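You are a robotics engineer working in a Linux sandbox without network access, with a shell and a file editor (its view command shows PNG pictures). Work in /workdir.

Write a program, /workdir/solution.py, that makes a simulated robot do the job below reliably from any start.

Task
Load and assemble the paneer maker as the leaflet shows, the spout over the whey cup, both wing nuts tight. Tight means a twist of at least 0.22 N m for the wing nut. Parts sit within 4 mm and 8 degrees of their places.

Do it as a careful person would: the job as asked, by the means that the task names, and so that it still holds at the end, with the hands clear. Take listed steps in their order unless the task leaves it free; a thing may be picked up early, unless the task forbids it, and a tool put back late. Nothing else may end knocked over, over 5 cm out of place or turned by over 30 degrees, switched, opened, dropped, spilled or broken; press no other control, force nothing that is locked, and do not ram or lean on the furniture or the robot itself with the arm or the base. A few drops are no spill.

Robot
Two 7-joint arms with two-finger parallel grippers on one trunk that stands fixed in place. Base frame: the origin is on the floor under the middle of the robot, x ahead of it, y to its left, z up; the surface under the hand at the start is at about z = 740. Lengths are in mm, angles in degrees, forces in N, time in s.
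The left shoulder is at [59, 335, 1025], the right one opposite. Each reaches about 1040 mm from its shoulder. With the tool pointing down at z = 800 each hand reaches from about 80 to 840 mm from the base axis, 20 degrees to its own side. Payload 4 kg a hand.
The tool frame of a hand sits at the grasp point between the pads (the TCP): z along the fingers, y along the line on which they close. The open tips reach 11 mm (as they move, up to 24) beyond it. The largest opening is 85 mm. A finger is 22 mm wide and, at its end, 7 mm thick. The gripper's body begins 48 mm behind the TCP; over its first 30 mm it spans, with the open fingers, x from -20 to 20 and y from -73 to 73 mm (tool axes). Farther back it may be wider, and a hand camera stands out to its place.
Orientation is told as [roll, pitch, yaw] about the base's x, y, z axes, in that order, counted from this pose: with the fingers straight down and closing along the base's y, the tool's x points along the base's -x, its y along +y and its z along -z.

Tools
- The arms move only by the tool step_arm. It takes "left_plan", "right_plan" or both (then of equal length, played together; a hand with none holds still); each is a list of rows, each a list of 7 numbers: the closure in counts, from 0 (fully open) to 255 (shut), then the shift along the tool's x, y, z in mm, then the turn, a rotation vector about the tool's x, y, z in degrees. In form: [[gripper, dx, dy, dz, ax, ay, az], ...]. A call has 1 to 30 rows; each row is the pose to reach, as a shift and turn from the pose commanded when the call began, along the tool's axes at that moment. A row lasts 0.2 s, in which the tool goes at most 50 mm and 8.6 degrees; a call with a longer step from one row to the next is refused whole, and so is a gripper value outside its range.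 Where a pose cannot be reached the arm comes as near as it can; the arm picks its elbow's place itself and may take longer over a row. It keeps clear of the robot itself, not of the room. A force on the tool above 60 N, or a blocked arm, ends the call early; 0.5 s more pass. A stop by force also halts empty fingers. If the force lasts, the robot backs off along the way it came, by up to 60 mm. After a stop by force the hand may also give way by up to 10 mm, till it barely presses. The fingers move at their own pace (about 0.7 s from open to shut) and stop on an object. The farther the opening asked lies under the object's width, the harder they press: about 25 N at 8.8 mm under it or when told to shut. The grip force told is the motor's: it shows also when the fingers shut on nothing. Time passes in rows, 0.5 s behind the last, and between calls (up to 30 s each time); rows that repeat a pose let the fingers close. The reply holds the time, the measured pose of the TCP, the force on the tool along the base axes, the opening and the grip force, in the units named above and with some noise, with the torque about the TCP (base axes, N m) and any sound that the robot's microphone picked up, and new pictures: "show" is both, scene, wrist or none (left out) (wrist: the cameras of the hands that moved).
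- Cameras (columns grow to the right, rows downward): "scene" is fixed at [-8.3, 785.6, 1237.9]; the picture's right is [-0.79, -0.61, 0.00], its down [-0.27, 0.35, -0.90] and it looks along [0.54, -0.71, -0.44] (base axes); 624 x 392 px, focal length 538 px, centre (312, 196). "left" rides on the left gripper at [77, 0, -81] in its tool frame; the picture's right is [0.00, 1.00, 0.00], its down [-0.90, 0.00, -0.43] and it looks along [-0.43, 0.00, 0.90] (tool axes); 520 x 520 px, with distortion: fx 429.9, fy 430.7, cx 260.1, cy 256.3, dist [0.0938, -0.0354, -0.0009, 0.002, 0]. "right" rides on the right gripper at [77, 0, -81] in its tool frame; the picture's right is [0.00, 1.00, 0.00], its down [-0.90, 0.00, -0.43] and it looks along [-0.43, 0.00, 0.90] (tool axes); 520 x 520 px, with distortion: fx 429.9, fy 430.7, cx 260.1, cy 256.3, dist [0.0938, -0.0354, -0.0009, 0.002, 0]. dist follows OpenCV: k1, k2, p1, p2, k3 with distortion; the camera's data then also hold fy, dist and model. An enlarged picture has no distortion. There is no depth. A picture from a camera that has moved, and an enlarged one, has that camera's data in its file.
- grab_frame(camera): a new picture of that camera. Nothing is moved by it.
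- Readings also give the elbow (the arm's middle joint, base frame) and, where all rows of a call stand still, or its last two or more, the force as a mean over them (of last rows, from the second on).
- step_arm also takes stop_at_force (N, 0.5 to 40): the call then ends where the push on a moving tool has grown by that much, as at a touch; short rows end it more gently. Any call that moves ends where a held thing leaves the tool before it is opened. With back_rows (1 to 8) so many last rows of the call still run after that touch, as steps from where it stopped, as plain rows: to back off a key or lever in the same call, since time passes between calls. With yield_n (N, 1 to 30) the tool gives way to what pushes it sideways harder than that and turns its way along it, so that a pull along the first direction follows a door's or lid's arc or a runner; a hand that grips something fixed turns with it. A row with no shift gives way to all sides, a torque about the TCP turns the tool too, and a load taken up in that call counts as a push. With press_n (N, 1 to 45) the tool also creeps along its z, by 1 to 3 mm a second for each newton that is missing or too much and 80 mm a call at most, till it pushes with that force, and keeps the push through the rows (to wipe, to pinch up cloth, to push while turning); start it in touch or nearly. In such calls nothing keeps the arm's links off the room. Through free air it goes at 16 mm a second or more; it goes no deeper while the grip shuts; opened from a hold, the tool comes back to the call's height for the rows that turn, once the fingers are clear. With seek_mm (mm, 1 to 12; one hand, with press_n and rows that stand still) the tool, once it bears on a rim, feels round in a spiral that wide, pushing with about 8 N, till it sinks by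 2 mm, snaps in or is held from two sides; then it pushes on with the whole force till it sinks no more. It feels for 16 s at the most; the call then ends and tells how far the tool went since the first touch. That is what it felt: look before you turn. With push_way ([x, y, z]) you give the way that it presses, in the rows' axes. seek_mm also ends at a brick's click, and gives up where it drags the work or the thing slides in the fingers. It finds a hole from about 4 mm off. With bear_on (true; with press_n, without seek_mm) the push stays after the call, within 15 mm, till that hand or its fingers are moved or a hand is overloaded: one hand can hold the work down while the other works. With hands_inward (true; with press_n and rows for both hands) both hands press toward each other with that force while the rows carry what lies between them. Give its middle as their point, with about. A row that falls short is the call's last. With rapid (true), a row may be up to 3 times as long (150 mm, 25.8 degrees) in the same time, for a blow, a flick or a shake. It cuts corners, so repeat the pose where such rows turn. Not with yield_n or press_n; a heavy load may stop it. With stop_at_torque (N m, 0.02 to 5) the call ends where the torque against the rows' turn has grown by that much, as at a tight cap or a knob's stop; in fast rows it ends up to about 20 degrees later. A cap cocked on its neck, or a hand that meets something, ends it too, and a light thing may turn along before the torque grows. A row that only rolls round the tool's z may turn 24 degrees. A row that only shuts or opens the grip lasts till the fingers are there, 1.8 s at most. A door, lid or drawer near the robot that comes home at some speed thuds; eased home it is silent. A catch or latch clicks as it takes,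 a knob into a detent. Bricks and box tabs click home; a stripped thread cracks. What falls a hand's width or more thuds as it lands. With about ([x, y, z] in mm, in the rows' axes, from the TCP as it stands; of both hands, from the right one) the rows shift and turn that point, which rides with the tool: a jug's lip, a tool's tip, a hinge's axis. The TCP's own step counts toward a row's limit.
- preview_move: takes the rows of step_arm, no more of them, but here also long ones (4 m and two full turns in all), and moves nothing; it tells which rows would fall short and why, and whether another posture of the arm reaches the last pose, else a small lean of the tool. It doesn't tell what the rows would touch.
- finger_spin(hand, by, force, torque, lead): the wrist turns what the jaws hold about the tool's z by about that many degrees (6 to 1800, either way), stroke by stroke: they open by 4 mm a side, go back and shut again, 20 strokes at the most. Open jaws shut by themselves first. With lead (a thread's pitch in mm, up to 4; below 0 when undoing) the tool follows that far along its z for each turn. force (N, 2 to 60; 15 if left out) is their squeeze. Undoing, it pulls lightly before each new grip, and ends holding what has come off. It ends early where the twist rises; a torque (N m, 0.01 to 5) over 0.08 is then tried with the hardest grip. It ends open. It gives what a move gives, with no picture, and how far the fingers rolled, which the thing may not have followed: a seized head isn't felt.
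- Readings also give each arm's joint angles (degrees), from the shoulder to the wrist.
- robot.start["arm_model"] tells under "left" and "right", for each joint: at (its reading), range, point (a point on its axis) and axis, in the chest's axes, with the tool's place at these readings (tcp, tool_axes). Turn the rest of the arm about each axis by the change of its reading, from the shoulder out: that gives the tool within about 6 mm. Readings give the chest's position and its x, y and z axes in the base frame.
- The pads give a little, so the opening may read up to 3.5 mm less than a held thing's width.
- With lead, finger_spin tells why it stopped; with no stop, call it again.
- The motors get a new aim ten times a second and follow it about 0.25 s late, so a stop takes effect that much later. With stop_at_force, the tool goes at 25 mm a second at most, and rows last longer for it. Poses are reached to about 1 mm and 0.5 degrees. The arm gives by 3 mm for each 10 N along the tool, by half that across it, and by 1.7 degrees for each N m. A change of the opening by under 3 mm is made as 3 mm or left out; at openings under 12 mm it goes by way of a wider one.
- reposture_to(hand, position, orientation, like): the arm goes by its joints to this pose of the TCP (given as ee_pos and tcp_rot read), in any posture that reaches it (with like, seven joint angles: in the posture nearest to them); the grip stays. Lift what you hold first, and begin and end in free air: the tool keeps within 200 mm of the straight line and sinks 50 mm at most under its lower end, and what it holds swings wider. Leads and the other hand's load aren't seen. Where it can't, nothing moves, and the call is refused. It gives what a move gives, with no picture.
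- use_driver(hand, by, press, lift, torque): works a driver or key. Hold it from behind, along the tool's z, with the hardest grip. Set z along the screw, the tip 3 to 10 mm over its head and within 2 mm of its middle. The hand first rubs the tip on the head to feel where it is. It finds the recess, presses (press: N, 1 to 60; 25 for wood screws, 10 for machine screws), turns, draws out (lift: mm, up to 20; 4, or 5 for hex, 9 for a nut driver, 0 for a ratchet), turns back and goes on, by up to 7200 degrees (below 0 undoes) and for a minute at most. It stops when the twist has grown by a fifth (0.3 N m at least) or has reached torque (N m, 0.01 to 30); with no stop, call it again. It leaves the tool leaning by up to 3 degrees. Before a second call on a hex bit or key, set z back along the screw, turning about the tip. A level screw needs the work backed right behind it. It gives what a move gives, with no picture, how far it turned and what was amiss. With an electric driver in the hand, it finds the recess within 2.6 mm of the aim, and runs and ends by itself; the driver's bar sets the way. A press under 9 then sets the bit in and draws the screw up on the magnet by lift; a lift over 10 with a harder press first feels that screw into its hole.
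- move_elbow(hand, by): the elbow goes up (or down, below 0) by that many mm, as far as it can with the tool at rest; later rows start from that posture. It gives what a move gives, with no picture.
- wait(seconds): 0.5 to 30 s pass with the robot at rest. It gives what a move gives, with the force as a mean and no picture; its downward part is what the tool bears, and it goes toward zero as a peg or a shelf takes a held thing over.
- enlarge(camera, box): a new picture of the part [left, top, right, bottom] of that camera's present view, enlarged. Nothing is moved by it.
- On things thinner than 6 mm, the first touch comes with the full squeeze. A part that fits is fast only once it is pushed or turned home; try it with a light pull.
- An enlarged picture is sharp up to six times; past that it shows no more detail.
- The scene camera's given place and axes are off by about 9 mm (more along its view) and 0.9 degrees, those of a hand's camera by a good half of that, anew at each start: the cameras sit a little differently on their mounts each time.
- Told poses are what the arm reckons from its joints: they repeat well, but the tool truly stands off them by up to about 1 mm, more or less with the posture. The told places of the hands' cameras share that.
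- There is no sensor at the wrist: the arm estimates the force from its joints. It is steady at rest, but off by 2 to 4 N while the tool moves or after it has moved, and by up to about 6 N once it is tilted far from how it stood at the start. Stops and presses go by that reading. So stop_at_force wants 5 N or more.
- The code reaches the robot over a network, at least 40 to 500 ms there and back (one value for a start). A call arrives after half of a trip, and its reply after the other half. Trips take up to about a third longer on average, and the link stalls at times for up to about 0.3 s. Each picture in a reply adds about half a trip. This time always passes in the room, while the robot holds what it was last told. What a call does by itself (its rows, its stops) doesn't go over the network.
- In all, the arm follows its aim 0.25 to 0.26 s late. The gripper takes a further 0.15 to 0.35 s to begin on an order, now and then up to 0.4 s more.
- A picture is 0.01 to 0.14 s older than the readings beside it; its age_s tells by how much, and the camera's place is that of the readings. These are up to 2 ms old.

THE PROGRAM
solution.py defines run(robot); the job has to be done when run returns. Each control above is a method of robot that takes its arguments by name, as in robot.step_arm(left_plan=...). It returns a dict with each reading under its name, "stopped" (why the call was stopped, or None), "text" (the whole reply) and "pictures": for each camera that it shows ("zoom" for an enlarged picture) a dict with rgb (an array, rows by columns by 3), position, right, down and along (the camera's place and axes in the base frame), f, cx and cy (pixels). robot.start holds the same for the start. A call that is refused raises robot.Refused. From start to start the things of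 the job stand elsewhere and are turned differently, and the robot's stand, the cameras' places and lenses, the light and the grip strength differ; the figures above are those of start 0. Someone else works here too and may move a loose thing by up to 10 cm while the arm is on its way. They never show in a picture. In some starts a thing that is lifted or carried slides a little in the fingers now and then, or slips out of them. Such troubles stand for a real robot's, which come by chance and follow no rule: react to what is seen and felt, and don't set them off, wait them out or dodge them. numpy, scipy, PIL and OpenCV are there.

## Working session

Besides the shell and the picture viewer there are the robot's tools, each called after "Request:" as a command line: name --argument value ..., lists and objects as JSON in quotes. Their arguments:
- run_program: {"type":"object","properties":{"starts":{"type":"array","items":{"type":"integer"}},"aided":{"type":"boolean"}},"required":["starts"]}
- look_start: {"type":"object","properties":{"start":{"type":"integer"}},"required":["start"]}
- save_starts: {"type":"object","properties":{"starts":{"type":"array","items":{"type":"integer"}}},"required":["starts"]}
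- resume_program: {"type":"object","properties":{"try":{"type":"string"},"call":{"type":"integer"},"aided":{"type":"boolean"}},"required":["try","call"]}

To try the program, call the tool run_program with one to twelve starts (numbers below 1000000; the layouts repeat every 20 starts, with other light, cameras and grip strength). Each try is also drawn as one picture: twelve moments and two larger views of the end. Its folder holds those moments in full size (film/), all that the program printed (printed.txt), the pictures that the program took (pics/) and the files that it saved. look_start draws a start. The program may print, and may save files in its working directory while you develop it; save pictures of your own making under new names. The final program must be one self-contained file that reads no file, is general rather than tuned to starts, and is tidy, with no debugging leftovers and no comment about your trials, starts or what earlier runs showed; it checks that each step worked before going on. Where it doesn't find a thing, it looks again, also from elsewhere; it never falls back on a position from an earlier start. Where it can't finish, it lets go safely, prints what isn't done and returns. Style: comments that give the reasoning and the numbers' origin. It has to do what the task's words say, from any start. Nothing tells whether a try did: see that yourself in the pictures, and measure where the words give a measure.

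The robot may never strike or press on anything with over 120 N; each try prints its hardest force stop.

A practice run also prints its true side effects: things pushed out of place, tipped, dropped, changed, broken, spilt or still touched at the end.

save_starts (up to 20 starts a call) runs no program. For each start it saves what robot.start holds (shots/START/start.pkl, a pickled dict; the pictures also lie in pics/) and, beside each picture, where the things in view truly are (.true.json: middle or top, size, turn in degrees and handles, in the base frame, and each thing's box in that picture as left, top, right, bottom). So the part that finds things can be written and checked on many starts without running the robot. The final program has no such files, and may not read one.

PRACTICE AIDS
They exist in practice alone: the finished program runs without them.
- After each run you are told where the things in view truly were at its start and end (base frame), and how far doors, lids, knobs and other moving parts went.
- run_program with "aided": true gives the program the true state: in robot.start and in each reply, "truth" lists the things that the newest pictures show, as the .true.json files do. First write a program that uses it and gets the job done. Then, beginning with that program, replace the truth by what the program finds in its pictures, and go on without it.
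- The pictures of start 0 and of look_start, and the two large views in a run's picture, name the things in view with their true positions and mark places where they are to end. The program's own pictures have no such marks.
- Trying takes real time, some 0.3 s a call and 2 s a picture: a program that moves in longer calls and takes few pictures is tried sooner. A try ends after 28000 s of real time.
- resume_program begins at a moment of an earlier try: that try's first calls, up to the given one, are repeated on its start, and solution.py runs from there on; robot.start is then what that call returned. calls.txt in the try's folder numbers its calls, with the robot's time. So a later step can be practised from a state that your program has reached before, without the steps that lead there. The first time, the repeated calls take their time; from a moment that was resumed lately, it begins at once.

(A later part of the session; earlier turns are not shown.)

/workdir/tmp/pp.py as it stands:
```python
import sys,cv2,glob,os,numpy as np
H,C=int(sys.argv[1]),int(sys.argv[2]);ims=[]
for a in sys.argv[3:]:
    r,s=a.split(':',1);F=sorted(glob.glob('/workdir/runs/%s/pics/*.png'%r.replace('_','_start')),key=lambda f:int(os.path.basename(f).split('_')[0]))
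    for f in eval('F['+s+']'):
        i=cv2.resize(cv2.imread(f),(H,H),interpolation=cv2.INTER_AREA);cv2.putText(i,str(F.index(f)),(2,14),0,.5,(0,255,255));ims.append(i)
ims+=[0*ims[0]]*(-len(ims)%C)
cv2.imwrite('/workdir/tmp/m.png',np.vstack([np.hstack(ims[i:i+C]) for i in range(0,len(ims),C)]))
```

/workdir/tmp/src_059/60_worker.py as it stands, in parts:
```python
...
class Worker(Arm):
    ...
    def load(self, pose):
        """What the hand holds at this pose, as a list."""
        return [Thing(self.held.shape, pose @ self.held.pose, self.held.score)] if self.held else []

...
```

Request:
run_program --starts '[370,371,372,373,374,375,376,377,378,379,386,387]'

```text
start 370: the program ran to its end; ended at 1698 s after 865 calls; force stops 0; side effects: none; picture: runs/068_start370/film.png
truly, at the start (base frame, mm): paneer maker base middle [595.0, -44.0, 846.0], turned -18.0 degrees; drip dish middle [737.0, 305.0, 758.0], turned -96.0 degrees; whey cup middle [607.0, -380.0, 762.0], turned -90.0 degrees; drain disc middle [484.0, 399.0, 750.0], turned 135.0 degrees; cake of curd middle [615.0, 412.0, 755.0], turned 48.0 degrees; drain disc middle [491.0, 307.0, 754.0], turned 157.0 degrees; cake of curd middle [598.0, 277.0, 758.0], turned -102.0 degrees; cheese hoop middle [731.0, 192.0, 781.0], turned -178.0 degrees; follower middle [517.0, 228.0, 768.0], turned -101.0 degrees; press bar middle [712.0, -310.0, 757.0], turned -90.0 degrees; spring seat middle [761.0, -262.0, 752.0], turned -179.0 degrees; press spring middle [544.0, -223.0, 765.0], turned 55.0 degrees; thick washer middle [458.0, -279.0, 742.0], turned 172.0 degrees; spring seat middle [562.0, -318.0, 754.0], turned -160.0 degrees; press spring middle [644.0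, -314.0, 765.0], turned -80.0 degrees; thick washer middle [655.0, -241.0, 752.0], turned 13.0 degrees
truly, at the end (base frame, mm): paneer maker base middle [595.0, -44.0, 846.0], turned -18.0 degrees; drip dish middle [599.0, -31.0, 798.0], turned -19.0 degrees; whey cup middle [577.0, -99.0, 774.0], turned -34.0 degrees; drain disc middle [603.0, -20.0, 822.0], turned 132.0 degrees; cake of curd middle [602.0, -21.0, 810.0], turned -56.0 degrees; drain disc middle [603.0, -20.0, 798.0], turned -139.0 degrees; cake of curd middle [604.0, -21.0, 834.0], turned -147.0 degrees; cheese hoop middle [603.0, -20.0, 825.0], turned 148.0 degrees; follower middle [604.0, -20.0, 860.0], turned -137.0 degrees; press bar middle [603.0, -21.0, 886.0], turned 161.0 degrees; spring seat middle [527.0, 4.0, 897.0], turned -59.0 degrees; press spring middle [527.0, 5.0, 916.0], turned 75.0 degrees; thick washer middle [527.0, 5.0, 933.0], turned -169.0 degrees; spring seat middle [679.0, -46.0, 897.0], turned 84.0 degrees; press spring middle [679.0, -45.0, 916.0], turned -65.0 degrees; thick washer middle [678.0, -46.0, 933.0], turned -113.0 degrees
Trying again: the press bar is not in the fingers.
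The paneer maker is loaded and assembled, and both wing nuts are tight.

start 371: the program ran to its end; ended at 1625 s after 863 calls; force stops 0; side effects: none; picture: runs/068_start371/film.png
truly, at the start (base frame, mm): paneer maker base middle [552.0, 2.0, 846.0], turned 156.0 degrees; drip dish middle [671.0, 330.0, 756.0], turned -153.0 degrees; whey cup middle [515.0, -341.0, 762.0], turned 8.0 degrees; drain disc middle [508.0, 376.0, 754.0], turned -154.0 degrees; cake of curd middle [372.0, 258.0, 757.0], turned -101.0 degrees; drain disc middle [369.0, 154.0, 753.0], turned -11.0 degrees; cake of curd middle [497.0, 275.0, 758.0], turned -92.0 degrees; cheese hoop middle [601.0, 187.0, 781.0], turned -106.0 degrees; follower middle [455.0, 195.0, 768.0], turned -92.0 degrees; press bar middle [612.0, -310.0, 757.0], turned -90.0 degrees; spring seat middle [480.0, -266.0, 754.0], turned 68.0 degrees; press spring middle [386.0, -400.0, 765.0], turned -86.0 degrees; thick washer middle [425.0, -262.0, 752.0], turned -178.0 degrees; spring seat middle [656.0, -380.0, 754.0], turned 9.0 degrees; press spring middle [362.0, -296.0, 755.0], turned 19.0 degrees; thick washer middle [506.0, -225.0, 752.0], turned 91.0 degrees
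truly, at the end (base frame, mm): paneer maker base middle [552.0, 2.0, 846.0], turned 155.0 degrees; drip dish middle [547.0, -11.0, 798.0], turned 156.0 degrees; whey cup middle [577.0, 55.0, 774.0], turned 44.0 degrees; drain disc middle [543.0, -22.0, 822.0], turned 142.0 degrees; cake of curd middle [542.0, -21.0, 834.0], turned 129.0 degrees; drain disc middle [542.0, -21.0, 798.0], turned 33.0 degrees; cake of curd middle [542.0, -22.0, 810.0], turned -167.0 degrees; cheese hoop middle [543.0, -22.0, 825.0], turned -149.0 degrees; follower middle [543.0, -22.0, 860.0], turned -130.0 degrees; press bar middle [542.0, -21.0, 886.0], turned 155.0 degrees; press spring middle [614.0, -53.0, 916.0], turned -94.0 degrees; thick washer middle [615.0, -54.0, 933.0], turned 164.0 degrees; spring seat middle [615.0, -54.0, 897.0], turned 38.0 degrees; wing nut middle [615.0, -54.0, 946.0], turned 163.0 degrees; spring board middle [517.0, -310.0, 751.0], turned -90.0 degrees; curd board middle [517.0, 277.0, 745.0], turned -92.0 degrees
Trying again: the wing nut does not go into its place.
The paneer maker is loaded and assembled, and both wing nuts are tight.

start 372: the program ran to its end; ended at 1814 s after 857 calls; force stops 0; side effects: none; picture: runs/068_start372/film.png
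truly, at the start (base frame, mm): paneer maker base middle [687.0, -13.0, 846.0], turned -87.0 degrees; drip dish middle [816.0, 376.0, 758.0], turned -142.0 degrees; whey cup middle [729.0, -380.0, 762.0], turned 9.0 degrees; drain disc middle [567.0, 397.0, 754.0], turned 92.0 degrees; cake of curd middle [679.0, 351.0, 758.0], turned -99.0 degrees; drain disc middle [550.0, 255.0, 754.0], turned 53.0 degrees; cake of curd middle [670.0, 152.0, 758.0], turned -124.0 degrees; cheese hoop middle [691.0, 234.0, 781.0], turned 167.0 degrees; follower middle [528.0, 146.0, 763.0], turned 148.0 degrees; press bar middle [784.0, -240.0, 757.0], turned 69.0 degrees; spring seat middle [513.0, -401.0, 744.0], turned -43.0 degrees; press spring middle [642.0, -303.0, 765.0], turned -74.0 degrees; thick washer middle [664.0, -221.0, 752.0], turned 55.0 degrees; spring seat middle [518.0, -256.0, 750.0], turned -71.0 degrees; press spring middle [622.0, -266.0, 765.0], turned -58.0 degrees; thick washer middle [604.0, -219.0, 752.0], turned 66.0 degrees
truly, at the end (base frame, mm): paneer maker base middle [687.0, -13.0, 846.0], turned -87.0 degrees; drip dish middle [702.0, -12.0, 798.0], turned -92.0 degrees; whey cup middle [630.0, -15.0, 774.0], turned 35.0 degrees; drain disc middle [713.0, -11.0, 822.0], turned 100.0 degrees; drain disc middle [712.0, -11.0, 798.0], turned -54.0 degrees; cake of curd middle [712.0, -12.0, 834.0], turned -31.0 degrees; cheese hoop middle [712.0, -12.0, 825.0], turned 133.0 degrees; follower middle [712.0, -12.0, 860.0], turned 175.0 degrees; press bar middle [712.0, -12.0, 886.0], turned 93.0 degrees; spring seat middle [708.0, 68.0, 897.0], turned -154.0 degrees; press spring middle [708.0, 68.0, 916.0], turned -79.0 degrees; thick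 washer middle [709.0, 68.0, 933.0], turned 32.0 degrees; spring seat middle [715.0, -92.0, 897.0], turned 171.0 degrees; press spring middle [716.0, -92.0, 916.0], turned -17.0 degrees; thick washer middle [716.0, -92.0, 933.0], turned 39.0 degrees; wing nut middle [716.0, -92.0, 946.0], turned 146.0 degrees
Trying again: the drip dish is not in the fingers.
The paneer maker is loaded and assembled, and both wing nuts are tight.

start 373: the program ran to its end; ended at 1675 s after 815 calls; force stops 0; side effects: none; picture: runs/068_start373/film.png
truly, at the start (base frame, mm): paneer maker base middle [541.0, -29.0, 846.0], turned 69.0 degrees; drip dish middle [597.0, 368.0, 758.0], turned -59.0 degrees; whey cup middle [557.0, -380.0, 762.0], turned -90.0 degrees; drain disc middle [435.0, 366.0, 752.0], turned -2.0 degrees; cake of curd middle [577.0, 255.0, 758.0], turned -91.0 degrees; drain disc middle [430.0, 292.0, 752.0], turned -168.0 degrees; cake of curd middle [556.0, 164.0, 758.0], turned 153.0 degrees; cheese hoop middle [664.0, 209.0, 781.0], turned -161.0 degrees; follower middle [415.0, 209.0, 764.0], turned 110.0 degrees; press bar middle [686.0, -360.0, 757.0], turned 85.0 degrees; spring seat middle [409.0, -243.0, 744.0], turned -100.0 degrees; press spring middle [505.0, -222.0, 765.0], turned -144.0 degrees; thick washer middle [508.0, -339.0, 752.0], turned 125.0 degrees; spring seat middle [444.0, -384.0, 754.0], turned -21.0 degrees; press spring middle [523.0, -293.0, 765.0], turned -44.0 degrees; thick washer middle [611.0, -395.0, 752.0], turned -40.0 degrees
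truly, at the end (base frame, mm): paneer maker base middle [542.0, -29.0, 846.0], turned 69.0 degrees; drip dish middle [529.0, -24.0, 798.0], turned 69.0 degrees; whey cup middle [595.0, -50.0, 774.0], turned -60.0 degrees; cake of curd middle [519.0, -20.0, 810.0], turned -143.0 degrees; drain disc middle [520.0, -20.0, 798.0], turned -177.0 degrees; cake of curd middle [519.0, -20.0, 834.0], turned 117.0 degrees; cheese hoop middle [519.0, -20.0, 825.0], turned 154.0 degrees; follower middle [519.0, -20.0, 860.0], turned 156.0 degrees; press bar middle [518.0, -20.0, 886.0], turned 69.0 degrees; spring seat middle [490.0, -94.0, 897.0], turned -66.0 degrees; press spring middle [547.0, 54.0, 916.0], turned -142.0 degrees; spring seat middle [547.0, 55.0, 897.0], turned 23.0 degrees; press spring middle [490.0, -95.0, 916.0], turned -21.0 degrees; thick washer middle [490.0, -95.0, 933.0], turned 3.0 degrees; wing nut middle [490.0, -95.0, 946.0], turned 176.0 degrees; wing nut middle [547.0, 55.0, 946.0], turned 175.0 degrees
Trying again: the drain disc does not go into its place.
The paneer maker is loaded and assembled, and both wing nuts are tight.

start 374: the program ran to its end; ended at 1764 s after 842 calls; force stops 0; side effects: none; picture: runs/068_start374/film.png
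truly, at the start (base frame, mm): paneer maker base middle [577.0, 16.0, 846.0], turned 149.0 degrees; drip dish middle [703.0, 452.0, 755.0], turned 149.0 degrees; whey cup middle [413.0, -170.0, 758.0], turned 108.0 degrees; drain disc middle [571.0, 212.0, 754.0], turned -56.0 degrees; cake of curd middle [537.0, 424.0, 758.0], turned 33.0 degrees; drain disc middle [469.0, 346.0, 754.0], turned -101.0 degrees; cake of curd middle [547.0, 331.0, 758.0], turned -101.0 degrees; cheese hoop middle [684.0, 272.0, 781.0], turned 110.0 degrees; follower middle [458.0, 229.0, 768.0], turned -106.0 degrees; press bar middle [662.0, -260.0, 757.0], turned -90.0 degrees; spring seat middle [520.0, -166.0, 754.0], turned 149.0 degrees; press spring middle [412.0, -291.0, 755.0], turned -131.0 degrees; thick washer middle [413.0, -235.0, 742.0], turned 34.0 degrees; spring seat middle [545.0, -232.0, 754.0], turned -23.0 degrees; press spring middle [615.0, -194.0, 765.0], turned -86.0 degrees; thick washer middle [713.0, -180.0, 749.0], turned 93.0 degrees
truly, at the end (base frame, mm): paneer maker base middle [577.0, 16.0, 846.0], turned 149.0 degrees; drip dish middle [570.0, 3.0, 798.0], turned 148.0 degrees; whey cup middle [606.0, 67.0, 774.0], turned 105.0 degrees; drain disc middle [564.0, -5.0, 822.0], turned -102.0 degrees; drain disc middle [564.0, -5.0, 798.0], turned 176.0 degrees; cake of curd middle [564.0, -5.0, 810.0], turned -83.0 degrees; cheese hoop middle [564.0, -5.0, 825.0], turned 57.0 degrees; follower middle [564.0, -5.0, 860.0], turned -149.0 degrees; press bar middle [565.0, -5.0, 886.0], turned 149.0 degrees; spring seat middle [633.0, -46.0, 897.0], turned 124.0 degrees; spring seat middle [496.0, 36.0, 897.0], turned 2.0 degrees; press spring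 middle [633.0, -46.0, 916.0], turned 31.0 degrees; thick washer middle [633.0, -46.0, 933.0], turned 148.0 degrees; wing nut middle [633.0, -46.0, 946.0], turned -176.0 degrees
Trying again: the wing nut is not in the fingers.
The paneer maker is loaded and assembled, and both wing nuts are tight.

start 375: the program ran to its end; ended at 1838 s after 901 calls; force stops 0; side effects: none; picture: runs/068_start375/film.png
truly, at the start (base frame, mm): paneer maker base middle [597.0, 6.0, 846.0], turned -15.0 degrees; drip dish middle [707.0, 342.0, 758.0], turned -94.0 degrees; whey cup middle [589.0, -381.0, 762.0], turned 166.0 degrees; drain disc middle [469.0, 406.0, 754.0], turned -29.0 degrees; cake of curd middle [564.0, 410.0, 758.0], turned 126.0 degrees; drain disc middle [433.0, 209.0, 754.0], turned -31.0 degrees; cake of curd middle [545.0, 294.0, 758.0], turned -92.0 degrees; cheese hoop middle [666.0, 234.0, 781.0], turned -96.0 degrees; follower middle [538.0, 221.0, 768.0], turned 107.0 degrees; press bar middle [709.0, -389.0, 757.0], turned 127.0 degrees; spring seat middle [505.0, -233.0, 754.0], turned -38.0 degrees; press spring middle [549.0, -244.0, 765.0], turned 159.0 degrees; thick washer middle [617.0, -227.0, 752.0], turned 122.0 degrees; spring seat middle [540.0, -310.0, 754.0], turned 105.0 degrees; press spring middle [516.0, -364.0, 765.0], turned 72.0 degrees; thick washer middle [589.0, -274.0, 752.0], turned -88.0 degrees
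truly, at the end (base frame, mm): paneer maker base middle [597.0, 6.0, 846.0], turned -15.0 degrees; drip dish middle [600.0, 19.0, 798.0], turned -15.0 degrees; whey cup middle [581.0, -51.0, 774.0], turned -139.0 degrees; drain disc middle [604.0, 29.0, 822.0], turned -81.0 degrees; cake of curd middle [604.0, 30.0, 810.0], turned 50.0 degrees; drain disc middle [604.0, 29.0, 798.0], turned -81.0 degrees; cake of curd middle [605.0, 28.0, 834.0], turned 177.0 degrees; cheese hoop middle [605.0, 29.0, 825.0], turned -129.0 degrees; follower middle [605.0, 28.0, 860.0], turned 78.0 degrees; press bar middle [603.0, 31.0, 886.0], turned 165.0 degrees; spring seat middle [527.0, 51.0, 897.0], turned -15.0 degrees; press spring middle [527.0, 51.0, 916.0], turned -177.0 degrees; thick washer middle [527.0, 51.0, 933.0], turned 148.0 degrees; spring seat middle [681.0, 9.0, 897.0], turned -159.0 degrees; press spring middle [681.0, 9.0, 916.0], turned 33.0 degrees; thick washer middle [681.0, 9.0, 933.0], turned -112.0 degrees
Trying again: the follower is no longer where it was.
Trying again: the follower is not where it seemed to be.
The paneer maker is loaded and assembled, and both wing nuts are tight.

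start 376: the program ran to its end; ended at 1735 s after 858 calls; force stops 0; side effects: none; picture: runs/068_start376/film.png
truly, at the start (base frame, mm): paneer maker base middle [571.0, 59.0, 846.0], turned 164.0 degrees; drip dish middle [712.0, 487.0, 758.0], turned -166.0 degrees; whey cup middle [569.0, -280.0, 762.0], turned -159.0 degrees; drain disc middle [426.0, 260.0, 752.0], turned 152.0 degrees; cake of curd middle [594.0, 480.0, 758.0], turned 32.0 degrees; drain disc middle [410.0, 508.0, 744.0], turned 170.0 degrees; cake of curd middle [684.0, 316.0, 758.0], turned -151.0 degrees; cheese hoop middle [511.0, 469.0, 781.0], turned 174.0 degrees; follower middle [457.0, 344.0, 768.0], turned -110.0 degrees; press bar middle [662.0, -210.0, 757.0], turned -90.0 degrees; spring seat middle [411.0, -290.0, 744.0], turned 67.0 degrees; press spring middle [603.0, -155.0, 765.0], turned -18.0 degrees; thick washer middle [539.0, -191.0, 752.0], turned -109.0 degrees; spring seat middle [712.0, -278.0, 751.0], turned -77.0 degrees; press spring middle [501.0, -188.0, 765.0], turned -86.0 degrees; thick washer middle [504.0, -248.0, 752.0], turned 159.0 degrees
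truly, at the end (base frame, mm): paneer maker base middle [571.0, 59.0, 846.0], turned 164.0 degrees; drip dish middle [567.0, 46.0, 798.0], turned 164.0 degrees; whey cup middle [587.0, 115.0, 774.0], turned -128.0 degrees; drain disc middle [564.0, 34.0, 822.0], turned 145.0 degrees; cake of curd middle [564.0, 35.0, 834.0], turned -31.0 degrees; drain disc middle [564.0, 34.0, 798.0], turned 179.0 degrees; cake of curd middle [564.0, 34.0, 810.0], turned 143.0 degrees; cheese hoop middle [563.0, 35.0, 825.0], turned 111.0 degrees; follower middle [564.0, 35.0, 860.0], turned -159.0 degrees; press bar middle [564.0, 35.0, 886.0], turned 164.0 degrees; spring seat middle [487.0, 58.0, 897.0], turned 36.0 degrees; press spring middle [641.0, 13.0, 916.0], turned -141.0 degrees; spring seat middle [640.0, 13.0, 897.0], turned 31.0 degrees; press spring middle [487.0, 57.0, 916.0], turned -59.0 degrees; thick washer middle [641.0, 13.0, 933.0], turned -50.0 degrees; wing nut middle [487.0, 57.0, 946.0], turned -175.0 degrees
The paneer maker is loaded and assembled, and both wing nuts are tight.

start 377: the program ran to its end; ended at 1768 s after 857 calls; force stops 0; side effects: none; picture: runs/068_start377/film.png
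truly, at the start (base frame, mm): paneer maker base middle [481.0, -33.0, 846.0], turned 98.0 degrees; drip dish middle [632.0, 392.0, 757.0], turned 33.0 degrees; whey cup middle [534.0, -361.0, 762.0], turned 120.0 degrees; drain disc middle [394.0, 325.0, 751.0], turned -114.0 degrees; cake of curd middle [396.0, 140.0, 754.0], turned 148.0 degrees; drain disc middle [489.0, 350.0, 754.0], turned 36.0 degrees; cake of curd middle [528.0, 254.0, 758.0], turned -88.0 degrees; cheese hoop middle [647.0, 215.0, 781.0], turned -31.0 degrees; follower middle [550.0, 180.0, 768.0], turned 175.0 degrees; press bar middle [658.0, -350.0, 757.0], turned -131.0 degrees; spring seat middle [447.0, -336.0, 754.0], turned 0.0 degrees; press spring middle [364.0, -352.0, 755.0], turned 104.0 degrees; thick washer middle [570.0, -217.0, 752.0], turned 166.0 degrees; spring seat middle [373.0, -267.0, 752.0], turned 92.0 degrees; press spring middle [608.0, -227.0, 765.0], turned -67.0 degrees; thick washer middle [444.0, -282.0, 752.0], turned -180.0 degrees
truly, at the end (base frame, mm): paneer maker base middle [481.0, -33.0, 846.0], turned 98.0 degrees; drip dish middle [468.0, -35.0, 798.0], turned 98.0 degrees; whey cup middle [539.0, -25.0, 774.0], turned 150.0 degrees; drain disc middle [456.0, -36.0, 822.0], turned -76.0 degrees; cake of curd middle [457.0, -36.0, 834.0], turned -135.0 degrees; drain disc middle [457.0, -36.0, 798.0], turned 80.0 degrees; cake of curd middle [456.0, -36.0, 810.0], turned -83.0 degrees; cheese hoop middle [456.0, -36.0, 825.0], turned -60.0 degrees; follower middle [456.0, -36.0, 860.0], turned 155.0 degrees; press bar middle [456.0, -36.0, 886.0], turned -83.0 degrees; spring seat middle [446.0, 44.0, 897.0], turned 9.0 degrees; press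 spring middle [446.0, 43.0, 916.0], turned 103.0 degrees; thick washer middle [467.0, -115.0, 933.0], turned -173.0 degrees; spring seat middle [467.0, -115.0, 897.0], turned 11.0 degrees; press spring middle [467.0, -115.0, 916.0], turned -41.0 degrees; thick washer middle [447.0, 44.0, 933.0], turned -152.0 degrees
Trying again: the wing nut is not in the fingers.
The paneer maker is loaded and assembled, and both wing nuts are tight.

start 378: the program ran to its end; ended at 1615 s after 851 calls; force stops 0; side effects: none; picture: runs/068_start378/film.png
truly, at the start (base frame, mm): paneer maker base middle [661.0, -63.0, 846.0], turned -1.0 degrees; drip dish middle [776.0, 313.0, 758.0], turned -164.0 degrees; whey cup middle [641.0, -433.0, 762.0], turned -92.0 degrees; drain disc middle [542.0, 229.0, 754.0], turned -112.0 degrees; cake of curd middle [643.0, 272.0, 758.0], turned -83.0 degrees; drain disc middle [520.0, 111.0, 750.0], turned 132.0 degrees; cake of curd middle [652.0, 191.0, 758.0], turned -83.0 degrees; cheese hoop middle [792.0, 147.0, 781.0], turned -52.0 degrees; follower middle [622.0, 105.0, 768.0], turned -83.0 degrees; press bar middle [799.0, -447.0, 756.0], turned 54.0 degrees; spring seat middle [801.0, -283.0, 752.0], turned 54.0 degrees; press spring middle [526.0, -442.0, 765.0], turned -172.0 degrees; thick washer middle [683.0, -279.0, 752.0], turned -92.0 degrees; spring seat middle [618.0, -293.0, 754.0], turned -123.0 degrees; press spring middle [525.0, -321.0, 765.0], turned -107.0 degrees; thick washer middle [677.0, -367.0, 752.0], turned -107.0 degrees
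truly, at the end (base frame, mm): paneer maker base middle [661.0, -63.0, 846.0], turned -1.0 degrees; drip dish middle [662.0, -49.0, 798.0], turned -1.0 degrees; whey cup middle [660.0, -122.0, 774.0], turned -14.0 degrees; drain disc middle [661.0, -39.0, 798.0], turned -48.0 degrees; cake of curd middle [661.0, -38.0, 810.0], turned -112.0 degrees; drain disc middle [662.0, -39.0, 822.0], turned -123.0 degrees; cake of curd middle [660.0, -40.0, 834.0], turned 130.0 degrees; cheese hoop middle [661.0, -38.0, 825.0], turned -66.0 degrees; follower middle [661.0, -39.0, 860.0], turned -96.0 degrees; press bar middle [661.0, -38.0, 886.0], turned -2.0 degrees; spring seat middle [581.0, -37.0, 897.0], turned 160.0 degrees; press spring middle [582.0, -36.0, 916.0], turned -130.0 degrees; thick washer middle [582.0, -37.0, 933.0], turned -71.0 degrees; spring seat middle [741.0, -40.0, 897.0], turned -46.0 degrees; press spring middle [741.0, -41.0, 916.0], turned -160.0 degrees; thick washer middle [741.0, -41.0, 933.0], turned -132.0 degrees
Trying again: the drip dish does not go into its place.
Trying again: the drain disc is no longer where it was.
The paneer maker is loaded and assembled, and both wing nuts are tight.

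start 379: the program ran to its end; ended at 1570 s after 841 calls; force stops 0; side effects: none; picture: runs/068_start379/film.png
truly, at the start (base frame, mm): paneer maker base middle [538.0, -50.0, 846.0], turned 83.0 degrees; drip dish middle [608.0, 388.0, 758.0], turned -14.0 degrees; whey cup middle [505.0, -329.0, 762.0], turned -173.0 degrees; drain disc middle [411.0, 361.0, 754.0], turned 139.0 degrees; cake of curd middle [372.0, 134.0, 755.0], turned 31.0 degrees; drain disc middle [404.0, 280.0, 754.0], turned 9.0 degrees; cake of curd middle [659.0, 240.0, 756.0], turned 128.0 degrees; cheese hoop middle [599.0, 141.0, 778.0], turned 3.0 degrees; follower middle [502.0, 220.0, 768.0], turned 18.0 degrees; press bar middle [663.0, -397.0, 756.0], turned -106.0 degrees; spring seat middle [518.0, -388.0, 754.0], turned -161.0 degrees; press spring middle [542.0, -230.0, 765.0], turned -133.0 degrees; thick washer middle [561.0, -352.0, 752.0], turned -174.0 degrees; spring seat middle [363.0, -390.0, 744.0], turned -6.0 degrees; press spring middle [366.0, -218.0, 755.0], turned -159.0 degrees; thick washer middle [443.0, -287.0, 752.0], turned 154.0 degrees
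truly, at the end (base frame, mm): paneer maker base middle [538.0, -49.0, 846.0], turned 83.0 degrees; drip dish middle [525.0, -47.0, 798.0], turned 83.0 degrees; whey cup middle [596.0, -56.0, 774.0], turned -144.0 degrees; cake of curd middle [515.0, -46.0, 834.0], turned 24.0 degrees; drain disc middle [514.0, -46.0, 798.0], turned 4.0 degrees; cake of curd middle [514.0, -48.0, 810.0], turned 154.0 degrees; cheese hoop middle [515.0, -46.0, 825.0], turned -10.0 degrees; follower middle [515.0, -46.0, 860.0], turned -8.0 degrees; press bar middle [513.0, -47.0, 886.0], turned -97.0 degrees; spring seat middle [523.0, 33.0, 897.0], turned -119.0 degrees; press spring middle [505.0, -125.0, 916.0], turned -99.0 degrees; thick washer middle [504.0, -126.0, 933.0], turned -146.0 degrees; spring seat middle [504.0, -126.0, 897.0], turned 24.0 degrees; press spring middle [523.0, 32.0, 916.0], turned 135.0 degrees; thick washer middle [523.0, 32.0, 933.0], turned -165.0 degrees; wing nut middle [504.0, -126.0, 946.0], turned 118.0 degrees
Trying again: the cake of curd is no longer where it was.
Trying again: the cake of curd is not where it seemed to be.
Trying again: the jaws closed to 15 mm, which is not the spring seat.
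The paneer maker is loaded and assembled, and both wing nuts are tight.

start 386: the program ran to its end; ended at 2096 s after 906 calls; force stops 0; side effects: none; picture: runs/068_start386/film.png
truly, at the start (base frame, mm): paneer maker base middle [693.0, -137.0, 846.0], turned 16.0 degrees; drip dish middle [740.0, 309.0, 758.0], turned -171.0 degrees; whey cup middle [697.0, -496.0, 762.0], turned -88.0 degrees; drain disc middle [824.0, 165.0, 750.0], turned -165.0 degrees; cake of curd middle [637.0, 311.0, 755.0], turned 80.0 degrees; drain disc middle [563.0, 165.0, 754.0], turned -85.0 degrees; cake of curd middle [669.0, 63.0, 758.0], turned -3.0 degrees; cheese hoop middle [812.0, 58.0, 777.0], turned -109.0 degrees; follower middle [516.0, 64.0, 764.0], turned 164.0 degrees; press bar middle [790.0, -470.0, 757.0], turned 89.0 degrees; spring seat middle [724.0, -351.0, 754.0], turned 82.0 degrees; press spring middle [651.0, -449.0, 765.0], turned 64.0 degrees; thick washer middle [657.0, -362.0, 752.0], turned -178.0 degrees; spring seat middle [714.0, -411.0, 754.0], turned 12.0 degrees; press spring middle [508.0, -434.0, 748.0], turned -82.0 degrees; thick washer middle [576.0, -334.0, 752.0], turned -4.0 degrees
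truly, at the end (base frame, mm): paneer maker base middle [693.0, -137.0, 846.0], turned 16.0 degrees; drip dish middle [688.0, -123.0, 798.0], turned 17.0 degrees; whey cup middle [708.0, -192.0, 774.0], turned -100.0 degrees; drain disc middle [686.0, -112.0, 822.0], turned 125.0 degrees; cake of curd middle [684.0, -112.0, 834.0], turned -3.0 degrees; drain disc middle [685.0, -112.0, 798.0], turned -55.0 degrees; cake of curd middle [685.0, -113.0, 810.0], turned 27.0 degrees; cheese hoop middle [686.0, -113.0, 825.0], turned -164.0 degrees; follower middle [686.0, -113.0, 860.0], turned -51.0 degrees; press bar middle [686.0, -113.0, 886.0], turned -163.0 degrees; spring seat middle [762.0, -91.0, 897.0], turned 75.0 degrees; press spring middle [609.0, -135.0, 916.0], turned 101.0 degrees; thick washer middle [762.0, -90.0, 933.0], turned -96.0 degrees; spring seat middle [609.0, -135.0, 897.0], turned 37.0 degrees; press spring middle [762.0, -91.0, 916.0], turned 63.0 degrees; thick washer middle [609.0, -135.0, 933.0], turned 82.0 degrees
Trying again: the drip dish is no longer where it was.
Trying again: the jaws closed to 12 mm, which is not the thick washer.
The paneer maker is loaded and assembled, and both wing nuts are tight.

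start 387: the program ran to its end; ended at 737 s after 328 calls; force stops 0; side effects: pp drain1 on the floor; picture: runs/068_start387/film.png
truly, at the start (base frame, mm): paneer maker base middle [654.0, 106.0, 846.0], turned 89.0 degrees; drip dish middle [605.0, 502.0, 758.0], turned 16.0 degrees; whey cup middle [642.0, -259.0, 762.0], turned 5.0 degrees; drain disc middle [477.0, 493.0, 751.0], turned 14.0 degrees; cake of curd middle [478.0, 393.0, 755.0], turned -108.0 degrees; drain disc middle [497.0, 265.0, 754.0], turned 134.0 degrees; cake of curd middle [611.0, 394.0, 758.0], turned -88.0 degrees; cheese hoop middle [744.0, 329.0, 781.0], turned -36.0 degrees; follower middle [613.0, 284.0, 768.0], turned 90.0 degrees; press bar middle [730.0, -163.0, 757.0], turned -71.0 degrees; spring seat middle [487.0, -121.0, 754.0], turned 40.0 degrees; press spring middle [488.0, -282.0, 765.0], turned 120.0 degrees; thick washer middle [759.0, -297.0, 751.0], turned 44.0 degrees; spring seat middle [650.0, -195.0, 754.0], turned -154.0 degrees; press spring middle [609.0, -190.0, 765.0], turned -97.0 degrees; thick washer middle [462.0, -208.0, 742.0], turned -9.0 degrees
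truly, at the end (base frame, mm): paneer maker base middle [654.0, 106.0, 846.0], turned 89.0 degrees; drip dish middle [640.0, 107.0, 798.0], turned 90.0 degrees; whey cup middle [711.0, 106.0, 774.0], turned -46.0 degrees; drain disc middle [629.0, 107.0, 798.0], turned -69.0 degrees; cake of curd middle [478.0, 393.0, 755.0], turned -108.0 degrees; drain disc middle [296.0, 154.0, 4.0], turned 10.0 degrees; cake of curd middle [629.0, 107.0, 810.0], turned -124.0 degrees; cheese hoop middle [744.0, 329.0, 781.0], turned -36.0 degrees; follower middle [613.0, 284.0, 768.0], turned 90.0 degrees; press bar middle [730.0, -163.0, 757.0], turned -71.0 degrees; spring seat middle [487.0, -121.0, 754.0], turned 40.0 degrees; press spring middle [488.0, -282.0, 765.0], turned 120.0 degrees; thick washer middle [759.0, -297.0, 751.0], turned 43.0 degrees; spring seat middle [650.0, -195.0, 754.0], turned -153.0 degrees; press spring middle [609.0, -190.0, 765.0], turned -97.0 degrees; thick washer middle [462.0, -208.0, 742.0], turned -9.0 degrees
Trying again: the drain disc is not in the fingers.
Trying again: no drain disc is to be seen.
Trying again: no drain disc is to be seen.
Trying again: no drain disc is to be seen.
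Stopped, as the drain disc could not be fitted. Not done: fitting a drain disc, fitting a cake of curd, fitting a cheese hoop, fitting a follower, fitting a press bar, fitting a spring seat, fitting a spring seat, fitting a press spring, fitting a press spring, fitting a thick washer, fitting a thick washer, fitting a wing nut, fitting a wing nut, tightening a wing nut, tightening a wing nut.
```

```bash
cd /workdir; python3 - <<'E'
import glob,os,json
r='runs/068_start387'
F=sorted(glob.glob(r+'/pics/*.png'),key=lambda f:int(os.path.basename(f).split('_')[0]))
L=[l.split() for l in open(r+'/calls.txt')]
t=0;out=[];k=3
for l in L:
    d=float(l[1])-t;t=float(l[1])
    s='[%d]'%k if l[3]=='enlarge' else '%s:%s%.1f'%(l[0],'' if l[3]=='step_arm' else l[3][:4],d)
    k+=l[3]=='enlarge'
    if 130<int(l[0])<225: out.append(s)
print(' '.join(out))
for i in range(74,86):
    j=json.load(open(F[i].replace('.png','.json')));print(i,[round(v) for v in j['position']],[round(v,2) for v in j['along']])
E
python3 tmp/pp.py 400 4 068_387:76:84; cat src/40_bench.py
```

```text
131:1.4 [59] [60] 134:8.0 [61] 136:3.4 [62] 138:4.7 139:3.1 [63] 141:4.0 142:1.5 143:2.0 144:5.8 145:2.3 [64] 147:1.6 148:3.0 149:1.4 150:2.0 151:2.0 152:1.6 [65] [66] 155:5.6 156:1.0 [67] [68] 159:4.5 [69] 161:3.3 [70] 163:3.1 164:3.3 [71] 166:3.8 167:2.6 168:wait1.3 169:2.0 170:5.7 171:1.0 [72] 173:1.9 174:2.1 175:1.4 176:1.8 177:2.4 178:1.6 [73] [74] 181:2.5 [75] [76] 184:3.6 [77] 186:3.1 [78] 188:1.9 189:2.6 [79] 191:3.6 192:1.6 193:2.0 194:2.2 195:wait1.3 196:2.5 197:1.8 [80] [81] 200:5.5 [82] [83] 203:6.0 [84] 205:2.7 [85] 207:3.1 [86] 209:2.5 [87] 211:3.2 [88] 213:3.8 [89] 215:4.4 216:3.0 [90] 218:2.5 [91] 220:3.2 221:3.4 [92] 223:2.8 [93]
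74 [683, 51, 1025] [-0.24, 0.24, -0.94]
75 [561, -9, 995] [0.3, 0.51, -0.81]
76 [561, -9, 995] [0.29, 0.51, -0.81]
77 [497, 187, 969] [0.0, 0.34, -0.94]
78 [407, 109, 895] [0.39, 0.68, -0.61]
79 [538, 151, 859] [-0.23, 0.68, -0.7]
80 [629, 28, 1013] [-0.0, 0.35, -0.94]
81 [629, 28, 1013] [-0.0, 0.35, -0.94]
82 [629, 186, 1012] [-0.0, -0.34, -0.94]
83 [629, 186, 1013] [-0.0, -0.34, -0.94]
84 [498, 415, 1162] [-0.0, -0.34, -0.94]
85 [604, 158, 1162] [-0.24, 0.24, -0.94]


# ---------------------------------------------------------------- what goes where

class Place:
    """Where something is to sit: its pose on the base, or on the table if it is only put aside.
    entry: how far above that pose it comes free. guides: the places of the things that it is centred on.
    spins: the turns about z that do not matter."""

    def __init__(self, kind, at, height, entry=0, guides=(), spins=ALL_ROUND, frame=None):
        self.kind, self.pose, self.entry = kind, shift(*at, height), entry
        self.guides, self.spins, self.on_base = guides, spins, frame is None
        if not self.on_base:
            self.pose = frame @ self.pose

    @property
    def on_post(self):
        return any(guide.kind is POST_TIP for guide in self.guides)


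# Features of the base that are sharper to see than its rounded wood.
AT_RING = Place(RING, RING_AT, SLAB_TOP)
AT_PINS = Place(PINS, PEDESTAL_AT, PEDESTAL_TOP)
AT_TIPS = [Place(POST_TIP, at, POST_TOP) for at in POSTS_AT]


def leaflet_steps():
    """The places in the leaflet's order. The heights add up from the parts' thicknesses."""
    def on_posts(kind, height):
        return [Place(kind, at, height, POST_TOP - height, [tip]) for at, tip in zip(POSTS_AT, AT_TIPS)]

    cup = Place(CUP, RING_AT, SLAB_TOP + 2.5, 4, [AT_RING])
    dish = Place(DISH, PEDESTAL_AT, PEDESTAL_TOP, 8.5, [AT_PINS], ONE_WAY)      # unturned, the spout is over the cup
    first = Place(DISC, PEDESTAL_AT, 53.5, 12, [dish, AT_PINS])
    second = Place(DISC, PEDESTAL_AT, 77.5, 2, [first])
    hoop = Place(HOOP, PEDESTAL_AT, 53.5, 48, [first, second])      # it clears the discs by just 0.9 mm
    return [cup, dish, first, Place(CAKE, PEDESTAL_AT, 61.5, 4, [first]),
            second, Place(CAKE, PEDESTAL_AT, 85.5, 2, [first, second]),
            hoop, Place(FOLLOWER, PEDESTAL_AT, 101.5, 14, [hoop]),
            Place(BAR, PEDESTAL_AT, SHOULDER_TOP, POST_TOP - SHOULDER_TOP, AT_TIPS, EITHER_WAY),
            *on_posts(SEAT, 152), *on_posts(SPRING, 160), *on_posts(WASHER, 190),
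            *on_posts(NUT, POST_TOP - 9)]      # a nut slides 9 mm onto its post before the thread begins


PLACES = leaflet_steps()


class Bench:
    """What stands on the table, as last seen."""

    def __init__(self):
        self.leaflet = self.base = None
        self.boards = []
        # A wall stands at the table's right end. Till its place is known, the arm keeps near its shoulder's line.
        self.wall = Thing(WALL, shift(0, -SHOULDER[1] - 180, 0))
        self.marks = {}       # the base's features, by their places
        self.fitted = {}      # the part at each place that is done
        self.loose = []       # the other parts
        self.lost = []        # parts that have gone missing, each where it was last
        self.doubts = []      # sightings that a close look did not bear out
        self.searched = []    # spots that have been searched since a hand last went for a part

    @property
    def firm(self):
        return [thing for thing in (TABLE_TOP, *self.boards, self.leaflet, self.base, *self.fitted.values()) if thing]

    def things(self, but=None):
        return [thing for thing in (*self.firm, *self.loose) if thing is not but]

    def blockers(self, but=None):
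        """The things that can hide others."""
        return [thing for thing in self.things(but) if thing not in (TABLE_TOP, *self.boards)]

    def place_wall(self):
        """The table ends 205 mm beyond the spring board; 20 mm of that are kept as a margin."""
        self.wall.pose = self.boards[1].pose @ shift(0, -SPRING_BOARD.half_size[1] - 185, -TABLE)

    def from_edge(self, points):
        """How far points are from the table's front edge, which is 55 mm before the spring board."""
        return carry(inverse(self.boards[1].pose), points)[..., 0] + SPRING_BOARD.half_size[0] + 55

    def on_table(self, points):
        return self.from_edge(points) > 0

    def floors(self):
        """The heights at which a part can lie, each with a test for points 8 mm over it: the table with its
        boards, the base's slab and pedestal, and the top of what is stacked there."""
        def on_base(points):
            return np.min([thing.distance(points) for thing in (self.base, *stack)], 0) < 14

        stack = [part for place, part in self.fitted.items() if length(place.pose[:2, 3] - PEDESTAL_AT) < 1]
        heights = [TABLE + SLAB_TOP, TABLE + PEDESTAL_TOP + 2] + [part.skin[:, 2].max() for part in stack[-1:]]
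        return [(TABLE + 6, self.on_table)] + [(height, on_base) for height in heights]

    def at(self, place):
        """The feature or part at a place: as measured, or else where it should be."""
        return (self.marks | self.fitted).get(place) or Thing(place.kind, self.goal(place))

    def guides(self, place):
        return [self.at(guide) for guide in place.guides]

    def goal(self, place):
        if not place.on_base:
            return place.pose
        goal = self.base.pose @ place.pose
        # Errors would add up along the stack, so the pins have a say for each of its layers.
        guides = self.guides(place) + ([self.at(AT_PINS)] if place.kind in (DISC, CAKE) else [])
        if guides:
            goal[:2, 3] = np.mean([guide.pose[:2, 3] for guide in guides], 0)
        return goal

    def move_base(self, base):
        for thing in (*self.marks.values(), *self.fitted.values()):
            thing.pose = base.pose @ inverse(self.base.pose) @ thing.pose
        self.base = base

    def sits(self, place, part):
        """The task allows 4 mm and 8 degrees. Some of that is left for the error of measuring, and more
        for what the hoop has to go over."""
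        off = inverse(self.goal(place)) @ part.pose
        turned = tilt_of(off) if place.spins is ALL_ROUND else np.linalg.norm(turn_vector(off @ place.spins), axis=1).min()
        aside = length(off[:2, 3]) * (1.5 if part.shape in (DISC, CAKE) else 1)
        return part.score > SEEN and max(aside, length(off[:3, 3])) < 3.2 and turned < 6.5

    def count_as_fitted(self, place, part):
        """A fitted part lies flat on what is under it, so only its place in plan view is taken from pictures."""
        pose = shift(*part.pose[:2, 3], self.goal(place)[2, 3]) @ turn(heading(part.pose[:, 0]) * EZ)
        pose = shift((part.middle - carry(pose, part.shape.middle)) * [1, 1, 0]) @ pose
        self.fitted[place] = Thing(part.shape, pose, part.score)

    def already_fitted(self, seen):
        return any(part.shape is seen.shape and length(part.middle - seen.middle) < 6 for part in self.fitted.values())

    def open_stack(self):
        """The places of the discs and cakes that are stacked, as long as no hoop holds them together."""
        return [place for place in self.fitted if place.kind in (DISC, CAKE) and self.wanted(HOOP)]

    def top_of_heap(self, part):
        """The topmost loose part that lies on this one, or else the part itself."""
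        for other in self.loose:
            off = other.middle - part.middle
            if off[2] > 6 and length(off[:2]) < part.shape.half_size[:2].min():
                return self.top_of_heap(other)
        return part

    def wanted(self, kind):
        """How many parts of a kind are not yet fitted."""
        return kind.count - sum(part.shape is kind for part in self.fitted.values())

    def take_stock(self, found):
        """Keep the likeliest of the known and the newly found loose parts, one to a spot."""
        def girth(part):
            return part.shape.half_size[:2].min()

        def same_spot(one, other):
            if BAR in (one.shape, other.shape) or other in self.fitted.values():
                return one.gap([other]) < -3 or one.shape is other.shape and length(one.middle - other.middle) < 6
            return length((one.middle - other.middle)[:2]) < 0.7 * (girth(one) + girth(other))

        for part in found:
            part.score *= 0.6 ** sum(doubt.shape is part.shape and same_spot(doubt, part) for doubt in self.doubts)
        candidates, self.loose = sorted(found + self.loose, key=lambda part: -part.score), []
        for part in candidates:
            if (part.score > GLIMPSED and sum(other.shape is part.shape for other in self.loose) < self.wanted(part.shape)
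                    and not any(same_spot(part, other) for other in (*self.loose, *self.fitted.values()))
                    and abs(part.gap(self.firm)) < 9):      # it has to lie on something
                self.loose.append(part)

    def roomy_first(self, part, poses, spins, near):
        """Places at those poses that leave room round a part: the roomy ones first, and of those the nearest,
        unless a part could easily fall off the table there."""
        spots = [Place(part.shape, (0, 0), 0, 2, spins=spins, frame=pose) for pose in poses]
        room = {spot: Thing(part.shape, spot.pose).gap(self.blockers(part)) for spot in spots}
        return sorted((spot for spot in spots if room[spot] > 8),
                      key=lambda spot: (length(spot.pose[:3, 3] - near) + 300 * ramp(room[spot], FAR, 8)
                                        + 150 * ramp(self.from_edge(spot.pose[:3, 3]), 190, 60)))

    def free_spots(self, part, near, lying=None):
        """Places on the boards for a part: upright, or else lying at a given pose over the board, with its spins."""
        kind = part.shape
        x, y = CURD_BOARD.half_size[:2] - 5 - (kind.half_size[1::-1] if kind is BAR else kind.radius)
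        rest, spins = lying or (turn(90 * EZ), kind.twins if kind is BAR else ALL_ROUND)
        poses = [board.pose @ shift(*at, BOARD_THICKNESS) @ rest
                 for board in self.boards for at in itertools.product(spaced(-x, x, 30), spaced(-y, y, 30))]
        return self.roomy_first(part, poses, spins, near)

    def edge_spots(self, nut, near):
        """Places where a lying nut has a wing's end out over a board's edge. With the hub 14 mm from the edge,
        it rolls by 22 degrees till that wing rests on it."""
        x, y = CURD_BOARD.half_size[:2]
        poses = [board.pose @ turn(side * EZ) @ shift(along, edge - 14, BOARD_THICKNESS + HUB_RADIUS)
                 @ turn(68 * EX) @ end @ turn(90 * EY) @ shift(-NUT.middle)
                 for board in self.boards for side, edge in ((0, y), (90, x), (180, y), (270, x))
                 for along in range(-90, 91, 45) for end in EITHER_WAY]
        return self.roomy_first(nut, poses, EITHER_WAY, near)
```

View /workdir/tmp/m.png

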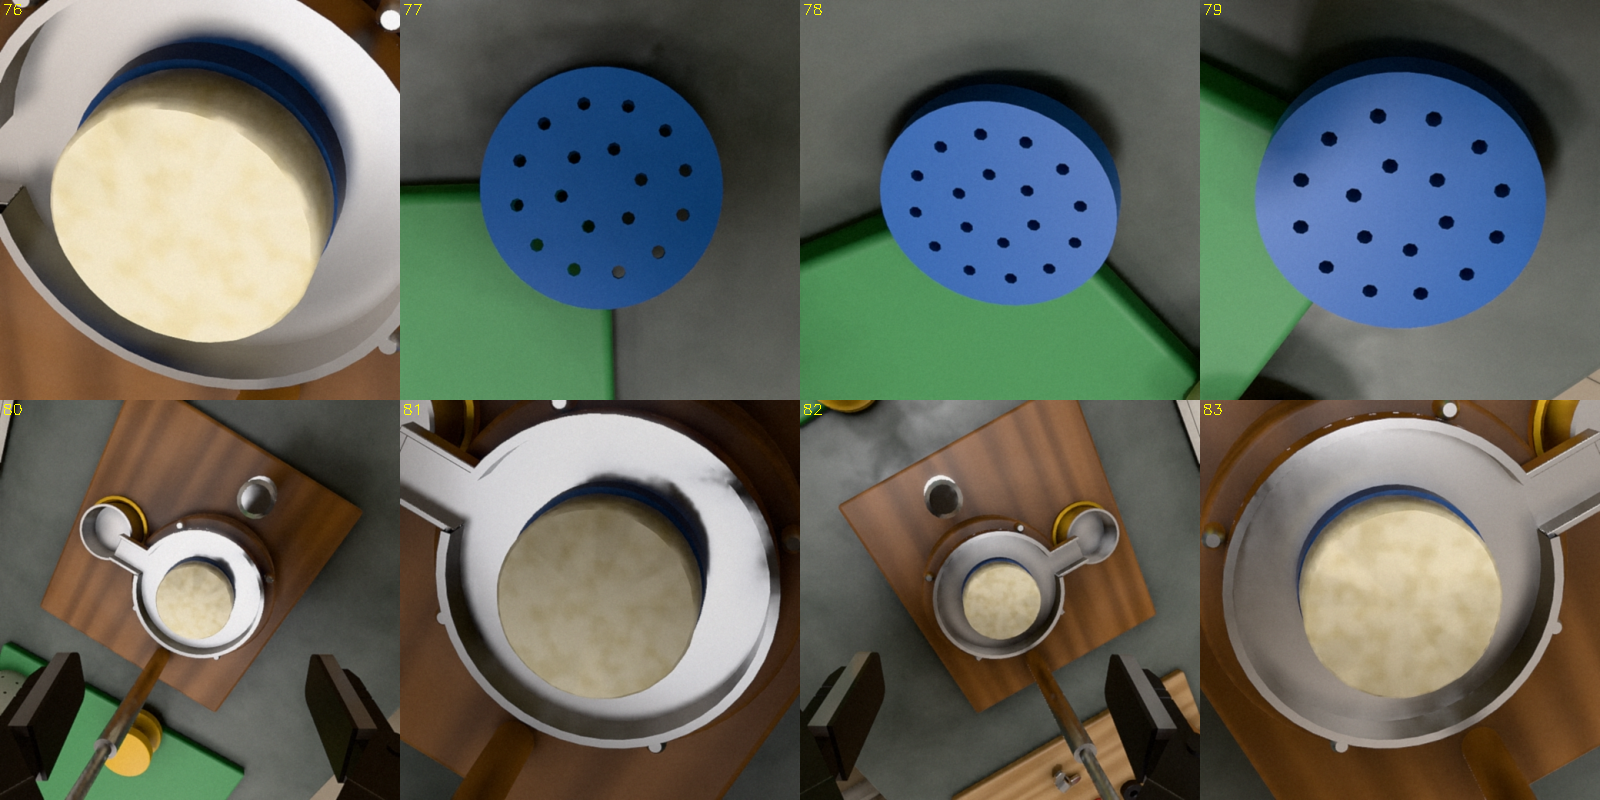

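```bash
cd /workdir && cat > solution.py <<'E'
def run(robot):
    print(robot.start.get("stopped"))
    print(" | ".join(line for line in robot.start["text"].split("\n") if not line.startswith(("chest", "right"))))
E
grep -l "not in the fingers" runs/0[3-6]*/printed.txt | wc -l; f=$(grep -l "not in the fingers" runs/04[7-9]*/printed.txt | head -1); echo $f; grep -B4 -A10 "not in the fingers" $f | cut -c1-260 | head -30; grep -h -i -m2 "left the\|leaves\|slipp" $(dirname $f)/calls_full.txt | cut -c1-700
```

```text
15
runs/049_start300/printed.txt
Trying again: the wing nut is not in the fingers.
The paneer maker is loaded and assembled, and both wing nuts are tight.grep: runs/049_start300/calls_full.txt: No such file or directory
```

Request:
resume_program --try "068_start387" --call 194

```text
start 387: the program ran to its end; ended at 467 s after 0 calls; force stops 0; side effects: pp drain1 on the floor; picture: runs/069_start387/film.png
truly, at the start (base frame, mm): paneer maker base middle [654.0, 106.0, 846.0], turned 89.0 degrees; drip dish middle [605.0, 502.0, 758.0], turned 16.0 degrees; whey cup middle [642.0, -259.0, 762.0], turned 5.0 degrees; drain disc middle [477.0, 493.0, 751.0], turned 14.0 degrees; cake of curd middle [478.0, 393.0, 755.0], turned -108.0 degrees; drain disc middle [497.0, 265.0, 754.0], turned 134.0 degrees; cake of curd middle [611.0, 394.0, 758.0], turned -88.0 degrees; cheese hoop middle [744.0, 329.0, 781.0], turned -36.0 degrees; follower middle [613.0, 284.0, 768.0], turned 90.0 degrees; press bar middle [730.0, -163.0, 757.0], turned -71.0 degrees; spring seat middle [487.0, -121.0, 754.0], turned 40.0 degrees; press spring middle [488.0, -282.0, 765.0], turned 120.0 degrees; thick washer middle [759.0, -297.0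, 751.0], turned 44.0 degrees; spring seat middle [650.0, -195.0, 754.0], turned -154.0 degrees; press spring middle [609.0, -190.0, 765.0], turned -97.0 degrees; thick washer middle [462.0, -208.0, 742.0], turned -9.0 degrees
truly, at the end (base frame, mm): paneer maker base middle [654.0, 106.0, 846.0], turned 89.0 degrees; drip dish middle [640.0, 107.0, 798.0], turned 90.0 degrees; whey cup middle [711.0, 106.0, 774.0], turned -46.0 degrees; drain disc middle [629.0, 107.0, 798.0], turned -69.0 degrees; cake of curd middle [478.0, 393.0, 755.0], turned -108.0 degrees; drain disc middle [446.0, 205.0, 768.0], turned 133.0 degrees; cake of curd middle [629.0, 107.0, 810.0], turned -124.0 degrees; cheese hoop middle [744.0, 329.0, 781.0], turned -36.0 degrees; follower middle [613.0, 284.0, 768.0], turned 90.0 degrees; press bar middle [730.0, -163.0, 757.0], turned -71.0 degrees; spring seat middle [487.0, -121.0, 754.0], turned 40.0 degrees; press spring middle [488.0, -282.0, 765.0], turned 120.0 degrees; spring seat middle [650.0, -195.0, 754.0], turned -153.0 degrees; press spring middle [609.0, -190.0, 765.0], turned -97.0 degrees; thick washer middle [462.0, -208.0, 742.0], turned -9.0 degrees; wing nut middle [582.0, -301.0, 758.0], turned 5.0 degrees
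stopped in row 7 (left hand): the held thing left the tool; the commanded pose is now the measured one
t: 467.2 | left_ee_pos: [497.8, 257.9, 969.4] | left_tcp_rot: [-10.6, -19.1, 121.8] | left_wrist_force: [1.6, -1.2, -1.3] | left_ft_torque: [0.28, 0.03, 0.08] | left_gripper_width: 42.3 | left_gripper_force: 0.0 | left_joint angles: [-0.1, 33.1, -36.9, 87.3, 36.8, 82.1, 14.9] | left_elbow: [286.9, 337.0, 1378.9] | left joints allow a turn about the tool's z of: [180.0, -210.0] | heard: thud | stopped in row 7 (left hand): the held thing left the tool; the commanded pose is now the measured one
```

```bash
cd /workdir && cp tmp/solution_059.py solution.py
```

```text
(no output)
```

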